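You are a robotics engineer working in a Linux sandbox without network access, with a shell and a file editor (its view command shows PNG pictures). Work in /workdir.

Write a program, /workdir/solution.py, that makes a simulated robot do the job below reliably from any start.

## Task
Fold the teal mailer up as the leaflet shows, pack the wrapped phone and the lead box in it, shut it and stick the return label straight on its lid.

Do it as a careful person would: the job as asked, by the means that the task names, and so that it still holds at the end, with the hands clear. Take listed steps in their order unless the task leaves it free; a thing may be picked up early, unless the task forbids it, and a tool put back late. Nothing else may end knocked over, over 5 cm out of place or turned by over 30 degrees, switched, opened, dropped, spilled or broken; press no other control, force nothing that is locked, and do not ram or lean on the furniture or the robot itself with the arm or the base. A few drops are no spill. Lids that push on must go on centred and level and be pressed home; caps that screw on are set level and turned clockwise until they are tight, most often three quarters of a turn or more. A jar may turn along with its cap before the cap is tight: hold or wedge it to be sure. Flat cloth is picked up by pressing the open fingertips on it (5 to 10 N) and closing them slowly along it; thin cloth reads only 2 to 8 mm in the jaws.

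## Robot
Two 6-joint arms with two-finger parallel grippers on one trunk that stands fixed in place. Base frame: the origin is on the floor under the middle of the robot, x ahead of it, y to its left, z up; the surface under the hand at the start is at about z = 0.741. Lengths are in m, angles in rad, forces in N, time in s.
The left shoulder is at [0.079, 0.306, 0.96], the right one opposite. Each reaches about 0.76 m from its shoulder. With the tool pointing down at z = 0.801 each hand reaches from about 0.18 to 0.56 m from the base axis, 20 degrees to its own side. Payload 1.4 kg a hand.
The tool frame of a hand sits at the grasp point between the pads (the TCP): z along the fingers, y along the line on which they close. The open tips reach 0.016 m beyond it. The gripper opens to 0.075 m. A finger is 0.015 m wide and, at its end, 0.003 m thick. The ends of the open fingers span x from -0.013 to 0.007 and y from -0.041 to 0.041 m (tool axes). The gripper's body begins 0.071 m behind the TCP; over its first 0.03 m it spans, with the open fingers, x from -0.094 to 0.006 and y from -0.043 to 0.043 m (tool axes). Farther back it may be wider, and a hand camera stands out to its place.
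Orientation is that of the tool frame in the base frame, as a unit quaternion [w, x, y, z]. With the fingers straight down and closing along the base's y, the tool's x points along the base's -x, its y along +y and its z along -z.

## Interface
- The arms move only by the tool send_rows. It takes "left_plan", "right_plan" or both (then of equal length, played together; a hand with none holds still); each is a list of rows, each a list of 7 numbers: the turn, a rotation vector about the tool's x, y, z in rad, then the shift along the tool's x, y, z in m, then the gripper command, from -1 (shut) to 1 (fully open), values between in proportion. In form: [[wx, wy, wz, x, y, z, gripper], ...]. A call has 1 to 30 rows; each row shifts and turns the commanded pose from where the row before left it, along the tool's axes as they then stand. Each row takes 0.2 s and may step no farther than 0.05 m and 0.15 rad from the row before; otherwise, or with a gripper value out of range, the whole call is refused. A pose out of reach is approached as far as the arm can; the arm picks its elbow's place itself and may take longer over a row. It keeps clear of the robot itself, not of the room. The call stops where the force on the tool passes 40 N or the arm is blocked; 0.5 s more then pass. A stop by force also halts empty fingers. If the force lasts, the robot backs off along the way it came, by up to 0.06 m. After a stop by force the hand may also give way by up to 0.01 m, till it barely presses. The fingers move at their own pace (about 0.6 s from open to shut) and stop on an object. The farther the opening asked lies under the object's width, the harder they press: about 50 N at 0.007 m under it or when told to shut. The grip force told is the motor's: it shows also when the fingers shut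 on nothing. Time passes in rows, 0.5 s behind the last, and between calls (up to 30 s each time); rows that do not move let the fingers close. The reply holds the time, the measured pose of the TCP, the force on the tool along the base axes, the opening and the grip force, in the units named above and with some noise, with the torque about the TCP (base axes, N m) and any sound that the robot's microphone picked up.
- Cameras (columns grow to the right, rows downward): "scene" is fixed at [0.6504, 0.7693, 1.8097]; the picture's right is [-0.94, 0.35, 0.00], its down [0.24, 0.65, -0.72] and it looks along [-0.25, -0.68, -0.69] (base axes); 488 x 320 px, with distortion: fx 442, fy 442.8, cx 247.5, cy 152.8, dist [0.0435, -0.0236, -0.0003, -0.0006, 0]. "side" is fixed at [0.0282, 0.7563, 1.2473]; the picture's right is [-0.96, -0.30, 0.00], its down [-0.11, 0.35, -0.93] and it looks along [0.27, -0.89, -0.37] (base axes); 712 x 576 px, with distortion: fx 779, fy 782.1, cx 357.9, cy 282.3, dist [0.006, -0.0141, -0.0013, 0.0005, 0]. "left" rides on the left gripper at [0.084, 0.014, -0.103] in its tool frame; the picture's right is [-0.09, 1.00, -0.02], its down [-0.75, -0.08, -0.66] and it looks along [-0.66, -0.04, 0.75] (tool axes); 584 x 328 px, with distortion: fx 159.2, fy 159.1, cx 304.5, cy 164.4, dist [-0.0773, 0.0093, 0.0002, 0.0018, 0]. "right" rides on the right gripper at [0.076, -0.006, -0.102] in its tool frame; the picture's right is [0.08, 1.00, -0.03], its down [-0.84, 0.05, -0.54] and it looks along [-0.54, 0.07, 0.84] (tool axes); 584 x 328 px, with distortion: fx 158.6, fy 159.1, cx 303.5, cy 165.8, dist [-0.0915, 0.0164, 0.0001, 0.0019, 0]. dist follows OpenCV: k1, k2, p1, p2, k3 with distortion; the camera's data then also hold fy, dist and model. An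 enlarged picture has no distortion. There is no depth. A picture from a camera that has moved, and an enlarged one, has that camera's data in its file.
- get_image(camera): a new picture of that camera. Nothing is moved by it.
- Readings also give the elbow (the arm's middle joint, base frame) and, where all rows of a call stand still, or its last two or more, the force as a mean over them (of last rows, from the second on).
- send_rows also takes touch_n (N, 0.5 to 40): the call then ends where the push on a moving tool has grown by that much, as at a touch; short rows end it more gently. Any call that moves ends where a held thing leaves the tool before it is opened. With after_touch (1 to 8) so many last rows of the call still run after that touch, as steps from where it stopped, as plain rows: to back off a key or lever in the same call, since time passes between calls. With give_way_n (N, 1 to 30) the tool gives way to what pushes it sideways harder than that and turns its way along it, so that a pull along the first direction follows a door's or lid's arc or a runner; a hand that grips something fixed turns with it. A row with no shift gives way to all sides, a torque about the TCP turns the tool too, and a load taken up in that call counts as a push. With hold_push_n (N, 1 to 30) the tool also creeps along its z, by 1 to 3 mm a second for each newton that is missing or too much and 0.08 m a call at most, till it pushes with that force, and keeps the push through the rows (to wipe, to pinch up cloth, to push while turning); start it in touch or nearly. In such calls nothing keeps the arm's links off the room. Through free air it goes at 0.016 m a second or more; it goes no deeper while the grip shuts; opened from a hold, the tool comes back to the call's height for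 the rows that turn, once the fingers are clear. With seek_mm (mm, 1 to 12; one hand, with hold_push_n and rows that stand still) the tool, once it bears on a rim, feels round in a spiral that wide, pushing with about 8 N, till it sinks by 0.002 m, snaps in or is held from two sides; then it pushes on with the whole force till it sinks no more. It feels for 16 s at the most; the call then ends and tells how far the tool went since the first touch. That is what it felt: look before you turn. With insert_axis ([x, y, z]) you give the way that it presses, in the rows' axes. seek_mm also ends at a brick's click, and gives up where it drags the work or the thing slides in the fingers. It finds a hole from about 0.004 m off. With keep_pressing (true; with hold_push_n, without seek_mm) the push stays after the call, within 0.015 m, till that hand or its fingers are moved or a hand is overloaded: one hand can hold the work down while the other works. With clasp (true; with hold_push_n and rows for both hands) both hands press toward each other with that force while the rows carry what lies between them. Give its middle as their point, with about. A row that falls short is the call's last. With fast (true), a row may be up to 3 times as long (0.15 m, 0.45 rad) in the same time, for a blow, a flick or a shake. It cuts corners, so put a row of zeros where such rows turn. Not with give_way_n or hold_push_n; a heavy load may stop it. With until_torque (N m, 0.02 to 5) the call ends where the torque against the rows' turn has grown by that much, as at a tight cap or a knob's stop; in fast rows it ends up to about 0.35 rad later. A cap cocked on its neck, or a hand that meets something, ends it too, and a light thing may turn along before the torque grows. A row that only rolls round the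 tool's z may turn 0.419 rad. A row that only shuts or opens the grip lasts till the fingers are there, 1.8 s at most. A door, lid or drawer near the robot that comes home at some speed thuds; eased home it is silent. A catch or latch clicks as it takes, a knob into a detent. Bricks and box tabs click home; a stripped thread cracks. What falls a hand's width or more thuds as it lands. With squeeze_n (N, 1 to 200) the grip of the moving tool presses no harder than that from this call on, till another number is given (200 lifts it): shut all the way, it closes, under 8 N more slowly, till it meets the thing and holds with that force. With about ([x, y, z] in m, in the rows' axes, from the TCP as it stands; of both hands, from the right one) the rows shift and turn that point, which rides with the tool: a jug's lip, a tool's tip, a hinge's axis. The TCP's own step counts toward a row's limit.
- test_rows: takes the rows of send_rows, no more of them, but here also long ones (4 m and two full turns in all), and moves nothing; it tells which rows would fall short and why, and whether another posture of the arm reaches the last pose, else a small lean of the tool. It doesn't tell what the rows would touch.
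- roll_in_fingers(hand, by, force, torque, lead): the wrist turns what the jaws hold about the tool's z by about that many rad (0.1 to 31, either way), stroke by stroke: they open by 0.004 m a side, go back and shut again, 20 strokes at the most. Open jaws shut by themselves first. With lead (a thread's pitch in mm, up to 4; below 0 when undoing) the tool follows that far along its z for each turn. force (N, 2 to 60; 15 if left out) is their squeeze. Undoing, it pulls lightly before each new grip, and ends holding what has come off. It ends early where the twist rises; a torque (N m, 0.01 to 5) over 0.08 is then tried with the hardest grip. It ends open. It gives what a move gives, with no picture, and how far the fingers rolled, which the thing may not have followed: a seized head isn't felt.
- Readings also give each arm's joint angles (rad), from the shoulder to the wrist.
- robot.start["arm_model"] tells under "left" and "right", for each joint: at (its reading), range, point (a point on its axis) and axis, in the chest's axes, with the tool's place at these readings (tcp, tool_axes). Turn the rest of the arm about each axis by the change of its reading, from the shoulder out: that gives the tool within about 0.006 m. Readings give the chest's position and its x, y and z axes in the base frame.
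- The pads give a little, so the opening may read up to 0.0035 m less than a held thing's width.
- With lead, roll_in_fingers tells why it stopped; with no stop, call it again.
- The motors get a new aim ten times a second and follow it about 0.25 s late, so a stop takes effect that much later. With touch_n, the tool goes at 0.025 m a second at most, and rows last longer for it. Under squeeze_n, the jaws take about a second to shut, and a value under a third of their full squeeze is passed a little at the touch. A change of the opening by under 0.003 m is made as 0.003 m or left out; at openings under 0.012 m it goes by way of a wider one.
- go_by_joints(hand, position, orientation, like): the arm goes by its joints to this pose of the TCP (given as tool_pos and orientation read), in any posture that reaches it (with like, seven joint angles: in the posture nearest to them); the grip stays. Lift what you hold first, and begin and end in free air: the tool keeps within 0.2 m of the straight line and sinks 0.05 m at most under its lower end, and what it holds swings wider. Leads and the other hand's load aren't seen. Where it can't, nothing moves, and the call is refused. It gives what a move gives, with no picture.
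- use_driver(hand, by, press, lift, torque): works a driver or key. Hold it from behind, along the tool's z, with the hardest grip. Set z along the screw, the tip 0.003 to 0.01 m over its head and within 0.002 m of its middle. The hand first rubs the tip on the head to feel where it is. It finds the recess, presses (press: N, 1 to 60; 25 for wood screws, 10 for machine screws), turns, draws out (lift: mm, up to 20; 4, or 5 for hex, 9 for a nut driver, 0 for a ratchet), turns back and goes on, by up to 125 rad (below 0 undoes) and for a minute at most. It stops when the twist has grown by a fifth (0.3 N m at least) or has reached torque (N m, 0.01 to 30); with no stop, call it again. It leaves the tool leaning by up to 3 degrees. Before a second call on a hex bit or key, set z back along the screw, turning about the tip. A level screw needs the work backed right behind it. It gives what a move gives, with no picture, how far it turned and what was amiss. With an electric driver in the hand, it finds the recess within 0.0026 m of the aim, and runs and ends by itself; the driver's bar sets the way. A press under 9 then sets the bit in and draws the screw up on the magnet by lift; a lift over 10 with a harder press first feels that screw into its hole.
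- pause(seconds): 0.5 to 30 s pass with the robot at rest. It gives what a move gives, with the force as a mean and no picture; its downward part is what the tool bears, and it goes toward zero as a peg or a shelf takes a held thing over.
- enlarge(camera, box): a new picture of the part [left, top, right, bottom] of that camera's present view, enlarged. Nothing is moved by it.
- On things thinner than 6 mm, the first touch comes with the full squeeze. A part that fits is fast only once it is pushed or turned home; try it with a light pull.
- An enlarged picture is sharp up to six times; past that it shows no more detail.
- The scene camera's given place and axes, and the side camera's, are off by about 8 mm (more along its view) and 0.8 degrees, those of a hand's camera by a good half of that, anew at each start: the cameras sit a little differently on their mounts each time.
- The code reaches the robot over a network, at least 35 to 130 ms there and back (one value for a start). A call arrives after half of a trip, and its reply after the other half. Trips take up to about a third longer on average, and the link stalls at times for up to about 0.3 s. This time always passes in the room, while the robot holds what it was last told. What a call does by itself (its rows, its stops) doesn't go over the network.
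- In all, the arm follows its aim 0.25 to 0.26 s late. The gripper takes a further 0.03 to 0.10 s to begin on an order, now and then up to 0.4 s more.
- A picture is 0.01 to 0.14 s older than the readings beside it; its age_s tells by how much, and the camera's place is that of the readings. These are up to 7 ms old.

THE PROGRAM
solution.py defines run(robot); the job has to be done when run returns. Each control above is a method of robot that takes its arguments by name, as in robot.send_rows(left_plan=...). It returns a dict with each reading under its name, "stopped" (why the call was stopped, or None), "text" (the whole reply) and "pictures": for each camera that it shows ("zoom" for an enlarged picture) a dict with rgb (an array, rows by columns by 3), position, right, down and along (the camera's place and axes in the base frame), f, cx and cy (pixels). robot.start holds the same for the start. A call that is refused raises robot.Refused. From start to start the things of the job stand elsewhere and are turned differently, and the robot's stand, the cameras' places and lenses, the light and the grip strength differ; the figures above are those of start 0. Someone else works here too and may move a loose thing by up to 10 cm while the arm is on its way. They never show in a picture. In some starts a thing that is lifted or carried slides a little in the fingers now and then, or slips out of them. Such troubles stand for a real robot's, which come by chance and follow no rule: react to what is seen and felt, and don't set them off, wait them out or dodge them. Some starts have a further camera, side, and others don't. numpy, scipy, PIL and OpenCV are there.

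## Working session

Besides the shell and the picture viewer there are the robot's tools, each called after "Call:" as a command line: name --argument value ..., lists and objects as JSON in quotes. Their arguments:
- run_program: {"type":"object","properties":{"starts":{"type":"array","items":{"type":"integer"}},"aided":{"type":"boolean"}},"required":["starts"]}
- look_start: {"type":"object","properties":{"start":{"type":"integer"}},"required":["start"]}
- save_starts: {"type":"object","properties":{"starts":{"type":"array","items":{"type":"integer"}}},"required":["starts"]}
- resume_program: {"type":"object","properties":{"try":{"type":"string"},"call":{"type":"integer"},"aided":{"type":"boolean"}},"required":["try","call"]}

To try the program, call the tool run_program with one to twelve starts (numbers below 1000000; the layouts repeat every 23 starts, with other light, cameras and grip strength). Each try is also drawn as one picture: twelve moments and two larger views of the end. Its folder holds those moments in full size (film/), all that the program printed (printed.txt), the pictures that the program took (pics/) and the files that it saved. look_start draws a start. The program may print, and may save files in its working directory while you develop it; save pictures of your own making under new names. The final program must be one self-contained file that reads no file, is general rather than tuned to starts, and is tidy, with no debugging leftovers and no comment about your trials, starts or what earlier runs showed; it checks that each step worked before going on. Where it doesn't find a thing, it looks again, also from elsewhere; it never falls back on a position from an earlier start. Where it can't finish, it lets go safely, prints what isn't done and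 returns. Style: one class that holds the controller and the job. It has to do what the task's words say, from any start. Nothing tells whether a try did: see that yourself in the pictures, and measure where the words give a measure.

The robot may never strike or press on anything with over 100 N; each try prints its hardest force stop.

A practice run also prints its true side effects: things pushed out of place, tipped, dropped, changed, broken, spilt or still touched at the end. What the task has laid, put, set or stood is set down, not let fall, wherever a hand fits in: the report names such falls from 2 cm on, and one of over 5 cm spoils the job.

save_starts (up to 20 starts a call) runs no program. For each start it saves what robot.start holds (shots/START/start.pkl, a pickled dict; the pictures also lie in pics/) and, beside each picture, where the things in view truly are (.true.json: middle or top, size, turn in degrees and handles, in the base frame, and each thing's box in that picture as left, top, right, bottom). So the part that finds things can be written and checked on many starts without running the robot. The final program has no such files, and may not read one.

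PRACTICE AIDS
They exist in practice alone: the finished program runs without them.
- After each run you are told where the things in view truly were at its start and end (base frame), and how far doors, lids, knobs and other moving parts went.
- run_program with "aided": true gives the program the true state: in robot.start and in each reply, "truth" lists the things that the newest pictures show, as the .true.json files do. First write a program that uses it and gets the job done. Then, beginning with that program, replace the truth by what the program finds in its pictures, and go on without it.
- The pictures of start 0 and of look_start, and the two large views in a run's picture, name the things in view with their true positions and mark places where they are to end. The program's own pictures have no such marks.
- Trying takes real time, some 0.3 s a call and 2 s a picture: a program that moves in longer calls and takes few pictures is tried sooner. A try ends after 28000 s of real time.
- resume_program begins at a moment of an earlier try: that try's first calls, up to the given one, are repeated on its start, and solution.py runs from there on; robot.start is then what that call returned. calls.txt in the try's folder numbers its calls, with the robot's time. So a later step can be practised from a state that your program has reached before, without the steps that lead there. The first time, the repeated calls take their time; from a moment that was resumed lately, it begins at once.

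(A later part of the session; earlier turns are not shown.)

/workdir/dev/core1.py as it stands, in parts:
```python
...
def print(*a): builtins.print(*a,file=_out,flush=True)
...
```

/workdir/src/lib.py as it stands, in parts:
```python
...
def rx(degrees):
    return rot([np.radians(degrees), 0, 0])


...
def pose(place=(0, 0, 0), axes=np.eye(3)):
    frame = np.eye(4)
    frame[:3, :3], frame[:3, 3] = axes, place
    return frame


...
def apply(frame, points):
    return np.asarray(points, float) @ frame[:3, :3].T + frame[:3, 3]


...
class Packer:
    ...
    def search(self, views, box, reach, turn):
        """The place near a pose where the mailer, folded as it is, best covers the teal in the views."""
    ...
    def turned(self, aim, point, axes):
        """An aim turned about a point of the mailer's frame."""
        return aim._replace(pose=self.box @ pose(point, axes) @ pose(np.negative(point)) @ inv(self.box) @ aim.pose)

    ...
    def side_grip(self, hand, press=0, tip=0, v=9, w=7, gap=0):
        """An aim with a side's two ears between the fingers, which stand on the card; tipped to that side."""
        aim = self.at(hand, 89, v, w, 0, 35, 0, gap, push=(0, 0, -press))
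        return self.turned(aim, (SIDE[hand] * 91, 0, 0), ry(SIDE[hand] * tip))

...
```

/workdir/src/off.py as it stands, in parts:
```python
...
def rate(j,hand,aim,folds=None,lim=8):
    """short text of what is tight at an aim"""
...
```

```bash
cd /workdir; cp -r src keep/src118; grep -E "FAILED|DISTURBED|STOP|MISREAD|thud" runs/118_*/out.txt | cut -c10-260; sed -i "s/for tag in ('j18 l','bent l','down l')/for tag in ('bent l','down l')/" dev/W; dev/W '118*'; dev/Z 118_start37 fold_all_ears | cut -c1-200
```

```text
start24/out.txt:  !! call 487 t737 ['left_plan'] STOP stopped in row 4 (left hand): the held thing left the tool
start24/out.txt:  !! call 557 t818 ['right_plan'] STOP stopped in row 4 (right hand): the held thing left the tool
start26/out.txt:  !! call 434 t664 ['left_plan'] STOP stopped in row 4 (left hand): the held thing left the tool
start26/out.txt:  !! call 512 t754 ['right_plan'] STOP stopped in row 4 (right hand): the held thing left the tool
start27/out.txt:  !! call 276 t426 ['left_plan'] STOP stopped in row 4 (left hand): the held thing left the tool
start27/out.txt:  !! call 486 t778 ['left_plan'] STOP stopped in row 4 (left hand): the held thing left the tool
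start27/out.txt:  !! call 498 t788 ['left_plan'] STOP stopped in row 4 (left hand): the held thing left the tool
start27/out.txt:  !! call 606 t921 ['left_plan'] STOP stopped in row 5 (left hand): the held thing left the tool
start28/out.txt:  !! call 495 t745 ['right_plan'] STOP stopped in row 4 (right hand): the held thing left the tool
start30/out.txt:  !! call 348 t583 ['left_plan'] STOP stopped in row 4 (left hand): the held thing left the tool
start30/out.txt:  !! call 536 t912 ['left_plan'] STOP stopped in row 4 (left hand): the held thing left the tool
start30/out.txt:  !! call 548 t922 ['left_plan'] STOP stopped in row 4 (left hand): the held thing left the tool
start30/out.txt:  !! call 619 t1010 ['right_plan'] STOP stopped in row 4 (right hand): the held thing left the tool
start30/out.txt:  !! call 651 t1050 ['left_plan'] STOP stopped in row 1 (left hand): the held thing left the tool
start32/out.txt:  !! call 428 t705 ['right_plan'] STOP stopped in row 5 (right hand): the force on the tool passed its limit at 40 N (the readings are from after the stop)
start32/out.txt:[428 t705 c24] DISTURBED a hand met something
start32/out.txt:  !! call 489 t774 ['left_plan'] STOP stopped in row 4 (left hand): the held thing left the tool
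start32/out.txt:  !! call 551 t855 ['right_plan'] STOP stopped in row 4 (right hand): the held thing left the tool
start32/out.txt:  !! call 563 t864 ['right_plan'] STOP stopped in row 4 (right hand): the held thing left the tool
start34/out.txt:  !! call 322 t526 ['left_plan'] STOP stopped in row 4 (left hand): the held thing left the tool
start34/out.txt:  !! call 528 t863 ['left_plan'] STOP stopped in row 4 (left hand): the held thing left the tool
start34/out.txt:  !! call 603 t950 ['right_plan'] STOP stopped in row 4 (right hand): the held thing left the tool
start35/out.txt:  !! call 493 t758 ['left_plan'] STOP stopped in row 4 (left hand): the held thing left the tool
start35/out.txt:  !! call 558 t840 ['right_plan'] STOP stopped in row 4 (right hand): the held thing left the tool
start35/out.txt:  !! call 559 t842 ['left_plan', 'right_plan'] STOP stopped in row 2 (right hand): the held thing left the tool
start35/out.txt:  !! call 571 t851 ['right_plan'] STOP stopped in row 4 (right hand): the held thing left the tool
start37/out.txt:  !! call 250 t361 ['left_plan'] STOP stopped in row 4 (left hand): the held thing left the tool
start37/out.txt:[368 t583 c20] FAILED OutOfReach("a place is out of the right arm's reach") [('<genexpr>', 2105), ('attempt', 1854), ('fold_sides', 1901), ('insist', 1870), ('attempt', 1854), ('fold_side', 1567), ('right_back_wall', 1467), ('fly', 588
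start39/out.txt:  !! call 436 t670 ['left_plan'] STOP stopped in row 4 (left hand): the held thing left the tool
start39/out.txt:  !! call 512 t758 ['right_plan'] STOP stopped in row 4 (right hand): the held thing left the tool
start40/out.txt:  !! call 268 t374 ['left_plan'] STOP stopped in row 4 (left hand): the held thing left the tool
start40/out.txt:  !! call 873 t1148 ['right_plan'] STOP stopped in row 4 (right hand): the held thing left the tool
start41/out.txt:  !! call 469 t725 ['left_plan'] STOP stopped in row 4 (left hand): the held thing left the tool
start41/out.txt:  !! call 539 t809 ['right_plan'] STOP stopped in row 4 (right hand): the held thing left the tool
118_24 10.6:85/89 13.0:85/91 8.4:86/88 > 86/88 b(f86 t88) CLICK d(f86 t88)
118_26 6.5:84/81 9.7:87/84 10.0:88/88 > 88/88 b(f88 t87) CLICK d(f88 t88)
118_27 5.1:85/84 5.3:85/84 9.4:87/88 > 87/88 b(f87 t88) CLICK d(f87 t89)
118_28 7.1:86/84 10.0:84/87 9.9:89/88 > 89/88 b(f89 t84) CLICK d(f89 t88)
118_30 6.7:85/83 10.3:88/88 > 88/88 b(f88 t91) CLICK d(f88 t88)
118_32 11.1:?/? 6.9:84/84 7.8:86/86 > 86/86 b(f85 t84) CLICK d(f85 t89)
118_34 5.1:84/82 8.9:87/86 > 87/86 b(f87 t86) CLICK d(f87 t89)
118_35 5.5:86/82 6.4:86/85 6.4:86/86 > 86/86 b(f85 t85) CLICK d(f86 t90)
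118_39 6.0:85/80 12.1:88/86 > 88/86 b(f88 t87) CLICK d(f88 t89)
118_40 7.1:83/86 10.4:84/90 6.7:82/85 > 82/85 b(f82 t78) d(f82 t74) d(f82 t74) d(f82 t74) 
     8.0:83/87 7.2:83/86 10.5:86/88 > 86/88 b(f86 t45) d(f86 t78) d(f86 t80) d(f86 t82)
118_41 10.2:85/88 11.2:85/91 9.1:88/86 > 88/86 b(f88 t88) CLICK d(f88 t89)
# 118_start37 
[359] 0.72 [445. 108.] -89.3 fw=83(84) bw=67(67) lfe=81(89) 
[364] 0.58 [445. 108.] -89.3 fw=83(84) bw=67(67) lfe=81(89) 
[368] 0.63 [442. 109.] -88.8 fw=88(89) bw=67(67) lfe=81(89) 
[368] FAILED OutOfReach("a place is out of the right arm's reach") [('<genexpr>', 2105), ('attempt', 1854), ('fold_sides', 1901), ('insist', 1870), ('attempt', 
```

```bash
cd /workdir; dev/Z 118_start40 fold_front_wall fold_sides | cut -c1-170 | grep -v "over 151" | head -150
```

```text
# 118_start40 
[301] 0.87 [438.  77.] -91.5 fw=79(81) bw=82(82) 
[303] 0.67 [438.  76.] -91.3 fw=79(81) bw=82(82) 
[307] 0.77 [437.  77.] -91.6 err [-0.  4.] -0.6 fw=87(88) bw=80(80) 
[316] 0.76 [436.  78.] -90.6 err [-0.  4.] 0.4 fw=87(89) bw=84(84) 
[338] 0.82 [438.  75.] -90.8 fw=80 bw=76 lfe=85(90) lbe=82(85) 
[340] 0.84 [438.  74.] -90.8 fw=81(82) bw=76(76) 
[346] 0.68 [438.  74.] -90.8 fw=80(81) bw=76(76) 
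[350] 0.74 [437.  74.] -90.2 fw=88(88) bw=75(76) 
[372] 0.73 [438.  77.] -89.8 fw=81 bw=66 rfe=83(85) rbe=85(86) 
[375] 0.75 [438.  76.] -89.9 fw=81(82) bw=66(66) 
[380] 0.59 [438.  76.] -90.1 fw=81(82) bw=66(66) 
[384] 0.65 [438.  76.] -89.4 fw=88(89) bw=66(66) 
[390] drawn r (89.7,15.0,18.5) miss (1,-4,-11) gap 1.7  (2,-2,1) yaw -1 fw=89 bw=92
[403] 0.73 [439.  77.] -90.1 err [-1.  4.] -0.1 fw=81 bw=80 
[405] 0.71 [440.  77.] -90.3 err [0. 4.] -0.3 fw=80(82) bw=81(81) 
[407] 0.60 [440.  76.] -90.3 fw=80(82) bw=81(81) 
[412] set 7.0 r (90.5,7.5,5.2) miss (2,-1,-2) gap 20.2 fw=82 bw=81 lfe=90 rfe=85 rbe=86 
[417] held r (89.3,4.0,0.8) miss (0,-5,-6) gap 1.5 fw=82 bw=81 lfe=90 rfe=89 rbe=89 
[418] 0.62 [441.  79.] -90.2 fw=80(82) bw=81(81) 
[427] raised l (80.0,-8.0,93.3) miss (2,-0,-4) gap 24.0  (6,1,0) yaw -1 lbe=91 low=90 lwt=10 liw=8
[431] 0.60 [442.  75.] -90.9 fw=80(82) bw=81(82) low=45 
[441] set 11.7 r (91.3,7.9,11.0) miss (2,-1,-1) gap 19.6 fw=82 bw=81 rfe=85 rbe=86 
[446] held r (91.5,3.0,1.6) miss (2,-6,-5) gap 1.7 fw=82 bw=88 rfe=88 rbe=89 
[447] 0.60 [444.  75.] -91.7 err [0. 4.] 0.3 fw=81(82) bw=88(88) 
[453] set 11.6 r (89.9,9.0,9.5) miss (1,-0,-2) gap 19.7 fw=82 bw=85 rfe=85 rbe=86 
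[458] held r (90.7,5.4,2.5) miss (2,-4,-5) gap 1.5 fw=85 bw=89 rfe=87 rbe=87 
[459] 0.57 [447.  77.] -93.0 fw=84(85) bw=89(89) 
[468] set 9.0 r (87.5,6.9,7.3) miss (-2,-2,-2) gap 19.6 fw=82 bw=84 rfe=85 rbe=86 
[473] held r (86.8,4.9,2.9) miss (-2,-4,-4) gap 1.5 fw=83 bw=87 rfe=86 rbe=87 
[474] 0.53 [450.  82.] -94.7 fw=81(83) bw=87(87) 
[483] set 9.1 r (87.9,7.3,9.2) miss (-1,-2,0) gap 19.7 fw=82 bw=85 rfe=85 rbe=86 
[488] held r (89.5,3.6,1.8) miss (0,-5,-5) gap 1.5 fw=83 bw=89 rfe=86 rbe=87 
[489] 0.49 [453.  86.] -96.5 fw=81(83) bw=89(89) 
[495] set 9.1 r (88.0,7.3,7.1) miss (-1,-2,-2) gap 19.7 fw=82 bw=85 rfe=85 rbe=86 
[500] held r (91.2,5.8,2.6) miss (2,-3,-4) gap 1.7 fw=83 bw=86 rfe=86 rbe=86 
[501] 0.51 [456.  89.] -98.0 err [0. 4.] -0.0 fw=81(83) bw=87(86) 
[511] set 9.4 r (85.9,8.5,10.4) miss (-3,-1,1) gap 19.7 fw=82 bw=85 lfe=90 rfe=85 rbe=86 
[516] held r (87.7,5.3,2.6) miss (-1,-4,-4) gap 1.7 fw=84 bw=90 lfe=90 rfe=87 rbe=88 
[517] 0.49 [460.  94.] -100.4 err [1. 4.] -0.4 fw=81(84) bw=90(90) 
[527] set 9.4 r (88.4,7.2,6.7) miss (-1,-2,-3) gap 19.7 fw=82 bw=85 lfe=90 rfe=85 rbe=86 
[532] held r (87.9,3.7,1.9) miss (-1,-5,-5) gap 1.5 fw=82 bw=85 lfe=90 rfe=87 rbe=87 
[533] 0.48 [464.  99.] -102.0 err [0. 4.] -0.0 fw=80(82) bw=83(85) 
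[539] b55 l (54.9,-7.8,82.3) miss (1,0,0) gap 50.7  (4,0,0) yaw 0 lfe=91 lbe=92 low=91 lwt=48 liw=14
[544] j30 l (72.4,-6.0,69.1) miss (-0,2,3) gap 30.3  (4,0,0) yaw 0 lfe=96 lbe=100 low=91 lwt=56 liw=10
[549] j18 l (82.1,-5.8,59.6) miss (-1,2,6) gap 13.6  (5,-0,0) yaw 0 lfe=96 lbe=98 low=91 lwt=79 liw=6
[554] bent l (42.9,-7.8,61.1) miss (-4,0,1) gap 53.6  (5,-0,0) yaw 0 fw=82 lfe=93 lbe=90 low=90 lwt=78 liw=16
[554] hold r (95.1,4.0,2.2) miss (1,-5,-5) gap 1.5  
[563] down l (87.2,-13.5,6.1) miss (-4,-12,-12) gap 6.6  (5,1,0) yaw 0 fw=82 lbe=90 low=90 lwt=74 liw=107
[571] down l (85.4,-14.2,4.3) miss (-6,-12,-14) gap 6.1  (5,1,0) yaw 0 fw=82 lbe=90 low=90 lwt=74 liw=106
[579] down l (86.3,-19.6,-1.3) miss (-5,-18,-19) gap 5.8  (5,1,0) yaw 0 fw=82 lbe=90 low=90 lwt=74 liw=106
[593] 0.69 [464.  97.] -102.2 fw=81 bw=85 
[595] 0.71 [464.  95.] -102.3 fw=81(82) bw=85(85) 
[604] 0.63 [464.  96.] -102.5 fw=81(82) bw=85(84) low=52(36) 
[617] 0.60 [431.  89.] -89.3 fw=80 bw=81 low=52(40) 
[619] 0.68 [430.  88.] -89.4 fw=81(82) bw=82(81) low=52(40) 
[623] 0.63 [431.  88.] -89.4 fw=81(82) bw=82(81) low=52(36) 
[627] 0.66 [430.  88.] -89.2 fw=88(89) bw=80(80) low=52(36) 
[633] drawn r (88.1,15.5,24.4) miss (-1,-3,-5) gap 1.9  (1,-0,0) yaw 0 fw=89 bw=92 low=36
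[646] 0.62 [434.  88.] -89.7 fw=81 bw=83 low=52(40) 
[648] 0.53 [434.  88.] -89.9 fw=80(82) bw=83(84) 
[650] 0.41 [434. 101.] -90.1 err [-0. 15.] -0.1 fw=80(82) bw=87(84) 
[658] set 7.0 r (89.5,8.7,5.4) miss (1,-0,-2) gap 19.7 fw=82 bw=84 lwt=43 liw=62 rfe=85 rbe=86 
[663] held r (89.8,4.0,1.1) miss (1,-5,-6) gap 1.4 fw=82 bw=84 lwt=43 liw=62 rfe=89 rbe=89 
[664] 0.42 [434. 101.] -90.3 err [-1. 15.] -0.3 fw=80(82) bw=87(84) 
[668] set 6.2 r (89.0,9.1,6.0) miss (0,0,-0) gap 20.4 fw=82 bw=83 lwt=43 liw=62 rfe=85 rbe=86 
[673] held r (86.6,4.3,1.9) miss (-2,-5,-5) gap 1.5 fw=82 bw=83 lwt=43 liw=62 rfe=88 rbe=89 
[674] 0.40 [436. 115.] -91.6 fw=80(82) bw=86(83) 
[678] set 9.0 r (87.6,7.6,7.3) miss (-1,-1,-2) gap 19.6 fw=82 bw=83 lwt=43 liw=62 rfe=85 rbe=86 
[683] held r (85.5,4.5,2.3) miss (-4,-4,-5) gap 1.7 fw=84 bw=85 lwt=43 liw=62 rfe=88 rbe=88 
[684] 0.39 [438. 131.] -92.9 fw=82(84) bw=88(85) 
[689] set 8.2 r (88.2,7.4,6.6) miss (-1,-2,-2) gap 19.7 fw=82 bw=84 lfe=87 liw=62 rfe=85 rbe=86 
[694] held r (90.2,4.8,2.4) miss (1,-4,-5) gap 1.7 fw=83 bw=85 lfe=87 liw=62 rfe=86 rbe=87 
[695] 0.39 [440. 142.] -94.5 fw=81(83) bw=88(85) 
[705] set 7.8 r (86.5,8.0,8.0) miss (-3,-1,0) gap 19.7 fw=82 bw=84 lfe=87 liw=62 rfe=87 rbe=87 
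[710] held r (90.1,4.7,1.7) miss (1,-4,-5) gap 1.7 fw=83 bw=87 lfe=87 liw=62 rfe=88 rbe=88 
[711] 0.36 [443. 150.] -95.5 err [1. 8.] -0.5 fw=81(83) bw=85(87) 
[721] set 11.9 r (90.9,6.2,7.2) miss (2,-3,-5) gap 19.7 fw=82 bw=84 lfe=87 liw=62 rfe=86 rbe=87 
[726] held r (90.2,2.2,1.2) miss (1,-7,-6) gap 1.7 fw=83 bw=86 lfe=87 liw=62 rfe=88 rbe=89 
[727] 0.38 [445. 161.] -95.7 fw=81(83) bw=84(86) 
[737] set 11.3 r (89.0,7.7,10.5) miss (0,-1,-1) gap 19.7 fw=82 bw=84 lfe=87 liw=62 rfe=85 rbe=86 
[742] held r (89.5,4.4,1.8) miss (0,-5,-5) gap 1.5 fw=86 bw=88 lfe=87 liw=62 rfe=88 rbe=88 
[743] 0.38 [448. 165.] -95.8 err [-0.  5.] -0.8 fw=84(86) bw=89(88) 
[749] b55 l (43.7,-10.0,96.3) miss (0,-2,-4) gap 75.0  (5,1,0) yaw 1 low=90 lwt=43
[754] j30 l (73.0,-11.7,58.8) miss (1,-4,-7) gap 30.3  (6,-0,0) yaw 1 low=90 lwt=48 liw=67
[759] j18 l (81.5,-11.5,53.9) miss (1,-3,-2) gap 19.2  (7,-0,0) yaw 1 low=86 lwt=58 liw=78
[764] bent l (43.2,-9.7,56.9) miss (-2,-2,-3) gap 56.3  (7,-0,0) yaw 1 fw=86 low=84 lwt=45
[764] hold r (95.0,2.5,1.8) miss (2,-4,-5) gap 1.7  
[773] down l (86.7,-9.3,15.2) miss (-4,-7,-3) gap 6.3  (6,1,0) yaw 1 fw=86 low=90 lwt=78 liw=102
[781] down l (85.4,-11.6,13.1) miss (-6,-10,-5) gap 6.1  (6,1,0) yaw 1 fw=86 low=90 lwt=80 liw=100
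[789] down l (87.1,-15.9,6.6) miss (-4,-14,-11) gap 6.0  (6,1,0) yaw 1 fw=86 low=90 lwt=82 liw=98
[803] 0.65 [450. 162.] -95.4 fw=82 bw=88 lwt=90(82) liw=90(98) 
[805] 0.66 [449. 161.] -95.4 fw=83(84) bw=88(88) lwt=90(82) liw=90(98) 
[809] 0.58 [450. 160.] -95.6 fw=82(84) bw=88(88) lwt=90(82) liw=90(98) 
[822] 0.66 [431.  92.] -89.3 fw=87 bw=83 lwt=90(79) liw=90(100) 
[824] 0.73 [430.  91.] -89.3 fw=87(88) bw=83(83) lwt=90(79) liw=90(100) 
[826] 0.66 [430.  91.] -89.4 fw=87(88) bw=83(83) lwt=90(79) liw=90(100) 
[831] set 9.0 l (89.4,9.1,8.0) miss (0,0,-1) gap 20.2 fw=88 bw=83 lfe=90 lbe=90 low=90 lwt=79 liw=100 rfe=85 
[836] held l (89.1,6.3,4.0) miss (0,-3,-3) gap 6.0 fw=88 bw=84 lfe=90 lbe=90 low=90 lwt=80 liw=100 rfe=85 
[837] 0.67 [429.  93.] -89.8 fw=87(88) bw=83(84) lwt=90(80) liw=90(100) 
[846] raised r (80.2,-6.9,94.9) miss (3,1,-2) gap 24.7  (-0,-1,0) yaw -0 lwt=81 liw=99 row=90 rwt=11 riw=9
[850] 0.67 [430.  94.] -90.2 fw=87(88) bw=84(84) lwt=90(81) liw=90(99) row=45 
[856] b55 r (53.8,-8.2,82.9) miss (-0,-0,1) gap 50.7  (1,-2,0) yaw 0 lwt=81 liw=99 row=90 rwt=48 riw=14
[861] j30 r (71.7,-6.5,68.3) miss (-1,2,2) gap 30.3  (-1,-2,0) yaw 0 lwt=82 liw=99 row=90 rwt=55 riw=10
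[866] j18 r (80.1,-6.4,57.4) miss (-2,2,3) gap 15.5  (-2,-2,0) yaw 0 lwt=82 liw=99 row=90 rwt=88 riw=7
[871] bent r (40.5,-9.2,63.1) miss (-5,-1,3) gap 55.9  (-2,-2,0) yaw 0 fw=88 lwt=82 liw=98 row=90 rwt=83 riw=8
[871] hold l (90.3,4.3,3.5) miss (3,-3,-3) gap 6.0  
[881] down r (88.8,-14.7,5.7) miss (-2,-13,-12) gap 6.5  (-1,-1,0) yaw 1 fw=88 lwt=82 liw=98 row=90 rwt=85 riw=95
[889] down r (88.1,-16.0,4.0) miss (-3,-14,-14) gap 6.1  (-1,-1,0) yaw 1 fw=88 lwt=82 liw=98 row=90 rwt=86 riw=94
[897] down r (88.7,-19.9,-0.2) miss (-2,-18,-18) gap 5.8  (-1,-1,0) yaw 1 fw=88 lwt=83 liw=98 row=90 rwt=88 riw=93
  !! call 898 t1168 ['right_plan']  heard: click, click 
[911] 0.50 [431.  93.] -89.3 fw=87 bw=84 lwt=90(82) liw=90(98) 
```

```bash
cd /workdir; dev/Z 118_start32 fold_all_ears fold_sides | cut -c1-170 | head -24; sed -n '415,432p' runs/118_start32/calls.txt | cut -c1-160
```

```text
# 118_start32 
[355] 0.72 [434. 101.] -89.3 fw=82(83) bw=68(68) lfe=82(90) 
[364] 0.59 [434. 101.] -89.4 fw=82(83) bw=68(68) lfe=82(90) 
[368] 0.62 [433. 101.] -88.3 fw=88(89) bw=68(68) lfe=82(90) 
[374] drawn r (90.3,18.5,17.8) miss (1,-0,-12) gap 1.9  (2,-1,0) yaw -1 fw=89 bw=92 lfe=90
[387] 0.50 [432. 101.] -89.6 fw=83 bw=80 lfe=82(90) 
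[389] 0.76 [429. 101.] -89.9 fw=82(83) bw=80(81) lfe=82(90) 
[391] 0.66 [429. 101.] -89.9 fw=83(83) bw=80(81) lfe=82(90) 
[399] set 7.0 r (89.4,9.9,6.6) miss (0,1,-0) gap 19.7 fw=83 bw=81 lfe=90 rfe=88 rbe=88 
[404] held r (89.8,7.3,5.2) miss (1,-2,-2) gap 1.2 fw=83 bw=81 lfe=90 rfe=90 rbe=90 
[405] 0.68 [429. 100.] -90.0 fw=83(83) bw=80(81) lfe=82(90) 
[414] raised l (79.2,-9.5,93.7) miss (1,-2,-3) gap 24.0  (4,0,0) yaw 0 lfe=90 lbe=90 low=90 lwt=10 liw=9
[418] 0.65 [428.  98.] -90.4 fw=83(84) bw=81(82) low=46 
[426] set 10.8 r (90.0,10.3,11.1) miss (1,1,0) gap 20.2 fw=83 bw=80 rfe=88 rbe=88 
  !! call 428 t705 ['right_plan'] STOP stopped in row 5 (right hand): the force on the tool passed its limit at 40 N (the readings are from after the stop) 
[428] DISTURBED a hand met something 
[437] 0.66 [427.  98.] -91.1 fw=83 bw=83 lfe=82(90) 
[439] 0.70 [428.  98.] -91.6 fw=82(83) bw=83(83) 
[441] 0.62 [428.  98.] -91.6 fw=83(83) bw=83(83) 
[444] set 7.0 r (88.4,8.9,6.9) miss (-1,-0,-0) gap 19.7 fw=83 bw=83 rfe=88 rbe=88 
[449] held r (89.1,6.3,3.7) miss (0,-3,-3) gap 1.7 fw=84 bw=84 rfe=90 rbe=90 
[450] 0.63 [428.  98.] -91.6 fw=83(84) bw=83(84) 
[460] set 10.3 r (90.4,6.5,7.8) miss (1,-3,-3) gap 19.7 fw=83 bw=83 rfe=88 rbe=88 
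[465] held r (91.1,4.8,3.2) miss (2,-4,-4) gap 1.7 fw=86 bw=86 rfe=89 rbe=89 
415 688.5 s send_rows
416 690.0 s send_rows
417 692.2 s send_rows
418 692.4 s enlarge
419 694.0 s send_rows
420 695.2 s send_rows
421 696.3 s send_rows
422 697.3 s send_rows
423 698.3 s send_rows
424 699.4 s send_rows
425 700.4 s send_rows
426 701.4 s send_rows
427 704.0 s send_rows
428 705.4 s send_rows
429 706.5 s send_rows
430 707.8 s send_rows
431 708.8 s send_rows
432 710.0 s send_rows
```

```bash
cd /workdir; cat > dev/reg.py <<'E'
import re,glob,sys,numpy as np
np.set_printoptions(suppress=True,precision=2,linewidth=200)
R=[]
for f in sorted(sum([glob.glob('/workdir/runs/'+p+'/out.txt') for p in sys.argv[1:]],[])):
    s=None
    for l in open(f):
        m=re.search(r'\] (set [\d.]+|held) r \(([^)]*)\).*fw=(\d+) bw=(\d+)',l)
        if not m: continue
        v=[float(x) for x in m[2].split(',')]+[int(m[3]),int(m[4])]
        if m[1]!='held': s=v
        elif s: R.append(np.r_[s,np.subtract(v,s)]);s=None
R=np.array(R);print(len(R),R.mean(0),R.std(0))
for cols in ([7,6],[7,6,5]):
  for one in (0,1):
    A=np.c_[R[:,cols],np.ones(len(R))*one]
    for k in (8,9):
        x=np.linalg.lstsq(A,R[:,k],rcond=None)[0];print('fb'[k-8],x,'res %.2f'%(A@x-R[:,k]).std(),end='   ')
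    print()
E
python3 dev/reg.py '118*'; grep -c "click" runs/118_*/out.txt | cut -c15- | tr '\n' ' '; grep click runs/118_start40/out.txt runs/118_start41/out.txt | cut -c10-100
dev/T <<'E'
for X,Y in ((428,108),(442,109),(428,70)):
  j=dry('118_start37','fold_all_ears',X,Y,fw=88,bw=67,lfe=88,lbe=88,rfe=86,rbe=86)
  for start in (60,67,75,81):
    j.folds['back wall']=start
    def ear(angle, gap=0, press=0, w=32,v=21): return j.turned(j.side_grip('right', press, v=v, w=w, gap=gap), (0, 56, 0), rx(angle - 90))
    print(X,Y,start,[ (tuple(apply(inv(j.box),a.pose[:3,3]).round()[1:].astype(int).tolist()),rate(j,'right',a)) for a in (ear(start,34,w=65),ear(start,34),j.side_grip('right',v=-10,w=90,gap=34),ear(94,0,6))])
E
```

```text
44 [89.1   8.4   8.07 83.68 82.89  0.64 -3.25 -5.2   1.2   2.73] [1.31 1.15 2.06 1.38 1.5  1.46 1.07 2.11 1.44 2.29]
f [-0.38  0.26  0.  ] res 1.32   b [-0.91  0.57  0.  ] res 1.23   
f [-0.34  0.42  0.8 ] res 1.30   b [-1.    0.23 -1.71] res 1.13   
f [-0.41  0.29 -0.09  0.  ] res 1.31   b [-0.89  0.55  0.07  0.  ] res 1.22   
f [-0.37  0.44 -0.08  0.78] res 1.29   b [-0.98  0.22  0.05 -1.69] res 1.13   
24/out.txt:2 26/out.txt:2 27/out.txt:2 28/out.txt:2 30/out.txt:2 32/out.txt:2 34/out.txt:2 35/out.txt:2 37/out.txt:0 39/out.txt:2 40/out.txt:1 41/out.txt:2 start40/out.txt:  !! call 898 t1168 ['right_plan']  heard: click, click
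start41/out.txt:  !! call 473 t730 ['left_plan']  heard: click, click
start41/out.txt:  !! call 545 t818 ['right_plan']  heard: click, click
428 108 60 [((58, 74), 'REACH16 f/tf-3 b/tf4'), ((42, 45), 'REACH11 f/l-4 f/rW-4 b/l4 b/rW4'), ((-10, 90), ''), ((19, 29), 'f/rbe-1')]
428 108 67 [((49, 74), 'f/tf-3 b/tf4'), ((36, 43), 'f/l-4 f/rW-4 b/l4 b/rW4'), ((-10, 90), ''), ((19, 29), 'f/rbe-1')]
428 108 75 [((39, 72), 'f/tf-3 b/tf4'), ((30, 40), 'f/l-4 f/rW-4 b/l4 b/rW4'), ((-10, 90), ''), ((19, 29), 'f/rbe-2')]
428 108 81 [((32, 70), 'f/tf-3 b/tf4'), ((26, 37), 'f/l-4 f/rW-4 b/l4 b/rW4'), ((-10, 90), ''), ((19, 29), 'f/rbe-2')]
442 109 60 [((58, 74), 'REACH18 f/tf-3 b/tf4'), ((42, 45), 'REACH14 f/l-4 f/rW-4 b/l4 b/rW4'), ((-10, 90), ''), ((19, 29), 'f/rbe-1')]
442 109 67 [((49, 74), 'REACH11 f/tf-3 b/tf4'), ((36, 43), 'f/l-4 f/rW-4 b/l4 b/rW4'), ((-10, 90), ''), ((19, 29), 'f/rbe-1')]
442 109 75 [((39, 72), 'f/tf-3 b/tf4'), ((30, 40), 'f/l-4 f/rW-4 b/l4 b/rW4'), ((-10, 90), ''), ((19, 29), 'f/rbe-2')]
442 109 81 [((32, 70), 'f/tf-3 b/tf4'), ((26, 37), 'f/l-4 f/rW-4 b/l4 b/rW4'), ((-10, 90), ''), ((19, 29), 'f/rbe-2')]
428 70 60 [((58, 74), 'REACH11 f/tf-3 b/tf4'), ((42, 45), 'f/l-4 f/rW-4 b/l4 b/rW4'), ((-10, 90), ''), ((19, 29), 'f/rbe-1')]
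428 70 67 [((49, 74), 'f/tf-3 b/tf4'), ((36, 43), 'f/l-4 f/rW-4 b/l4 b/rW4'), ((-10, 90), ''), ((19, 29), 'f/rbe-1')]
428 70 75 [((39, 72), 'f/tf-3 b/tf4'), ((30, 40), 'f/l-4 f/rW-4 b/l4 b/rW4'), ((-10, 90), ''), ((19, 29), 'f/rbe-2')]
428 70 81 [((32, 70), 'f/tf-3 b/tf4'), ((26, 37), 'f/l-4 f/rW-4 b/l4 b/rW4'), ((-10, 90), ''), ((19, 29), 'f/rbe-2')]
```

```bash
cd /workdir; cat > dev/reg.py <<'E'
import re,glob,sys,numpy as np
for f in sorted(sum([glob.glob('/workdir/runs/'+p+'/out.txt') for p in sys.argv[1:]],[])):
    s=None;x=None;pend=None
    for l in open(f):
        k=re.search(r'\] look \d+ [\d.]+ \[ *(\d+)',l)
        if k:
            if pend: print(pend,'dx',int(k[1])-x);pend=None
            x=int(k[1])
        m=re.search(r'\] (set [\d.]+|held) r \(([^)]*)\).*F (\S+) gap (\S+).*fw=(\d+) bw=(\d+).*rfe=(\d+) rbe=(\d+)',l)
        if not m: continue
        v=np.array([float(x) for x in m[2].split(',')]+[int(m[5]),int(m[6])])
        if m[1]!='held': s=v
        elif s is not None:
            d=v-s
            if d[2]<-4.5: pend='%s u%.0f>%.0f v%.1f dv%.1f w%.1f s%.1f  f%d+%d b%d+%d F%s gap %s ears %s %s'%(f.split('/')[3][-2:],s[0],v[0],s[1],d[1],s[2],-d[2],s[3],d[3],s[4],d[4],m[3],m[4],m[7],m[8])
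            s=None
E
python3 dev/reg.py '118*'
```

```text
24 u91>92 v9.8 dv-3.4 w10.6 s7.5  f85+0 b81+8 F(0,0,12) gap 1.5 ears 89 90 dx 0
24 u88>90 v11.1 dv-5.4 w13.0 s9.8  f85+0 b84+7 F(-1,-0,12) gap 1.5 ears 90 90 dx 1
24 u92>92 v6.5 dv-1.7 w8.4 s5.6  f85+1 b84+4 F(1,-1,12) gap 1.5 ears 90 90 dx 1
26 u88>92 v7.3 dv-3.1 w9.7 s6.4  f85+2 b81+3 F(-0,-1,12) gap 1.6 ears 88 89 dx 1
26 u90>91 v7.7 dv-3.2 w10.0 s6.6  f85+3 b84+4 F(-1,-2,13) gap 1.6 ears 88 88 dx 2
27 u88>89 v9.1 dv-3.0 w9.4 s6.6  f85+2 b84+4 F(1,-2,13) gap 1.7 ears 90 90 dx 1
28 u88>88 v9.8 dv-4.4 w10.0 s6.4  f84+0 b83+4 F(0,0,10) gap 1.6 ears 86 87 dx 5
28 u89>87 v7.8 dv-3.3 w9.9 s6.0  f84+5 b83+5 F(-1,-1,13) gap 1.6 ears 88 88 dx 2
30 u89>91 v8.4 dv-3.0 w10.3 s6.8  f84+4 b83+5 F(-0,-1,11) gap 1.8 ears 88 88 dx 1
32 u90>91 v6.5 dv-1.7 w7.8 s4.6  f83+3 b83+3 F(-1,-0,10) gap 1.7 ears 89 89 dx 0
34 u90>91 v8.4 dv-2.8 w8.9 s5.4  f84+3 b82+4 F(-0,0,11) gap 1.6 ears 89 89 dx 1
35 u89>90 v8.5 dv-4.2 w6.4 s5.0  f86+0 b84+2 F(-2,4,7) gap 1.7 ears 88 89 dx 1
39 u89>91 v10.4 dv-6.3 w12.1 s8.2  f84+4 b80+6 F(-1,-0,10) gap 1.6 ears 88 89 dx 0
40 u91>92 v7.9 dv-4.9 w11.0 s9.4  f82+0 b81+7 F(-1,-1,14) gap 1.7 ears 88 89 dx 2
40 u90>91 v9.0 dv-3.6 w9.5 s7.0  f82+3 b85+4 F(-2,-1,11) gap 1.5 ears 87 87 dx 3
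40 u88>90 v7.3 dv-3.7 w9.2 s7.4  f82+1 b85+4 F(-2,-1,11) gap 1.5 ears 86 87 dx 3
40 u86>88 v8.5 dv-3.2 w10.4 s7.8  f82+2 b85+5 F(-0,-2,12) gap 1.7 ears 87 88 dx 4
40 u88>88 v7.2 dv-3.5 w6.7 s4.8  f82+0 b85+0 F(-2,0,9) gap 1.5 ears 87 87 dx 4
40 u88>86 v7.6 dv-3.1 w7.3 s5.0  f82+2 b83+2 F(-1,-1,11) gap 1.7 ears 88 88 dx 2
40 u86>90 v8.0 dv-3.3 w8.0 s6.3  f82+1 b84+3 F(1,-1,8) gap 1.7 ears 88 88 dx 3
40 u91>90 v6.2 dv-4.0 w7.2 s6.0  f82+1 b84+2 F(3,-3,11) gap 1.7 ears 88 89 dx 2
40 u89>90 v7.7 dv-3.3 w10.5 s8.7  f82+4 b84+4 F(-0,-2,13) gap 1.5 ears 88 88 dx 3
41 u88>90 v10.5 dv-4.8 w10.2 s7.4  f85+0 b82+6 F(-0,-0,12) gap 1.7 ears 88 88 dx 2
41 u89>91 v9.1 dv-3.1 w11.2 s7.8  f85+0 b84+7 F(1,-2,14) gap 1.7 ears 88 88 dx 1
41 u89>89 v7.9 dv-2.3 w9.1 s5.0  f84+4 b84+2 F(1,-3,11) gap 1.7 ears 88 88 dx 0
```

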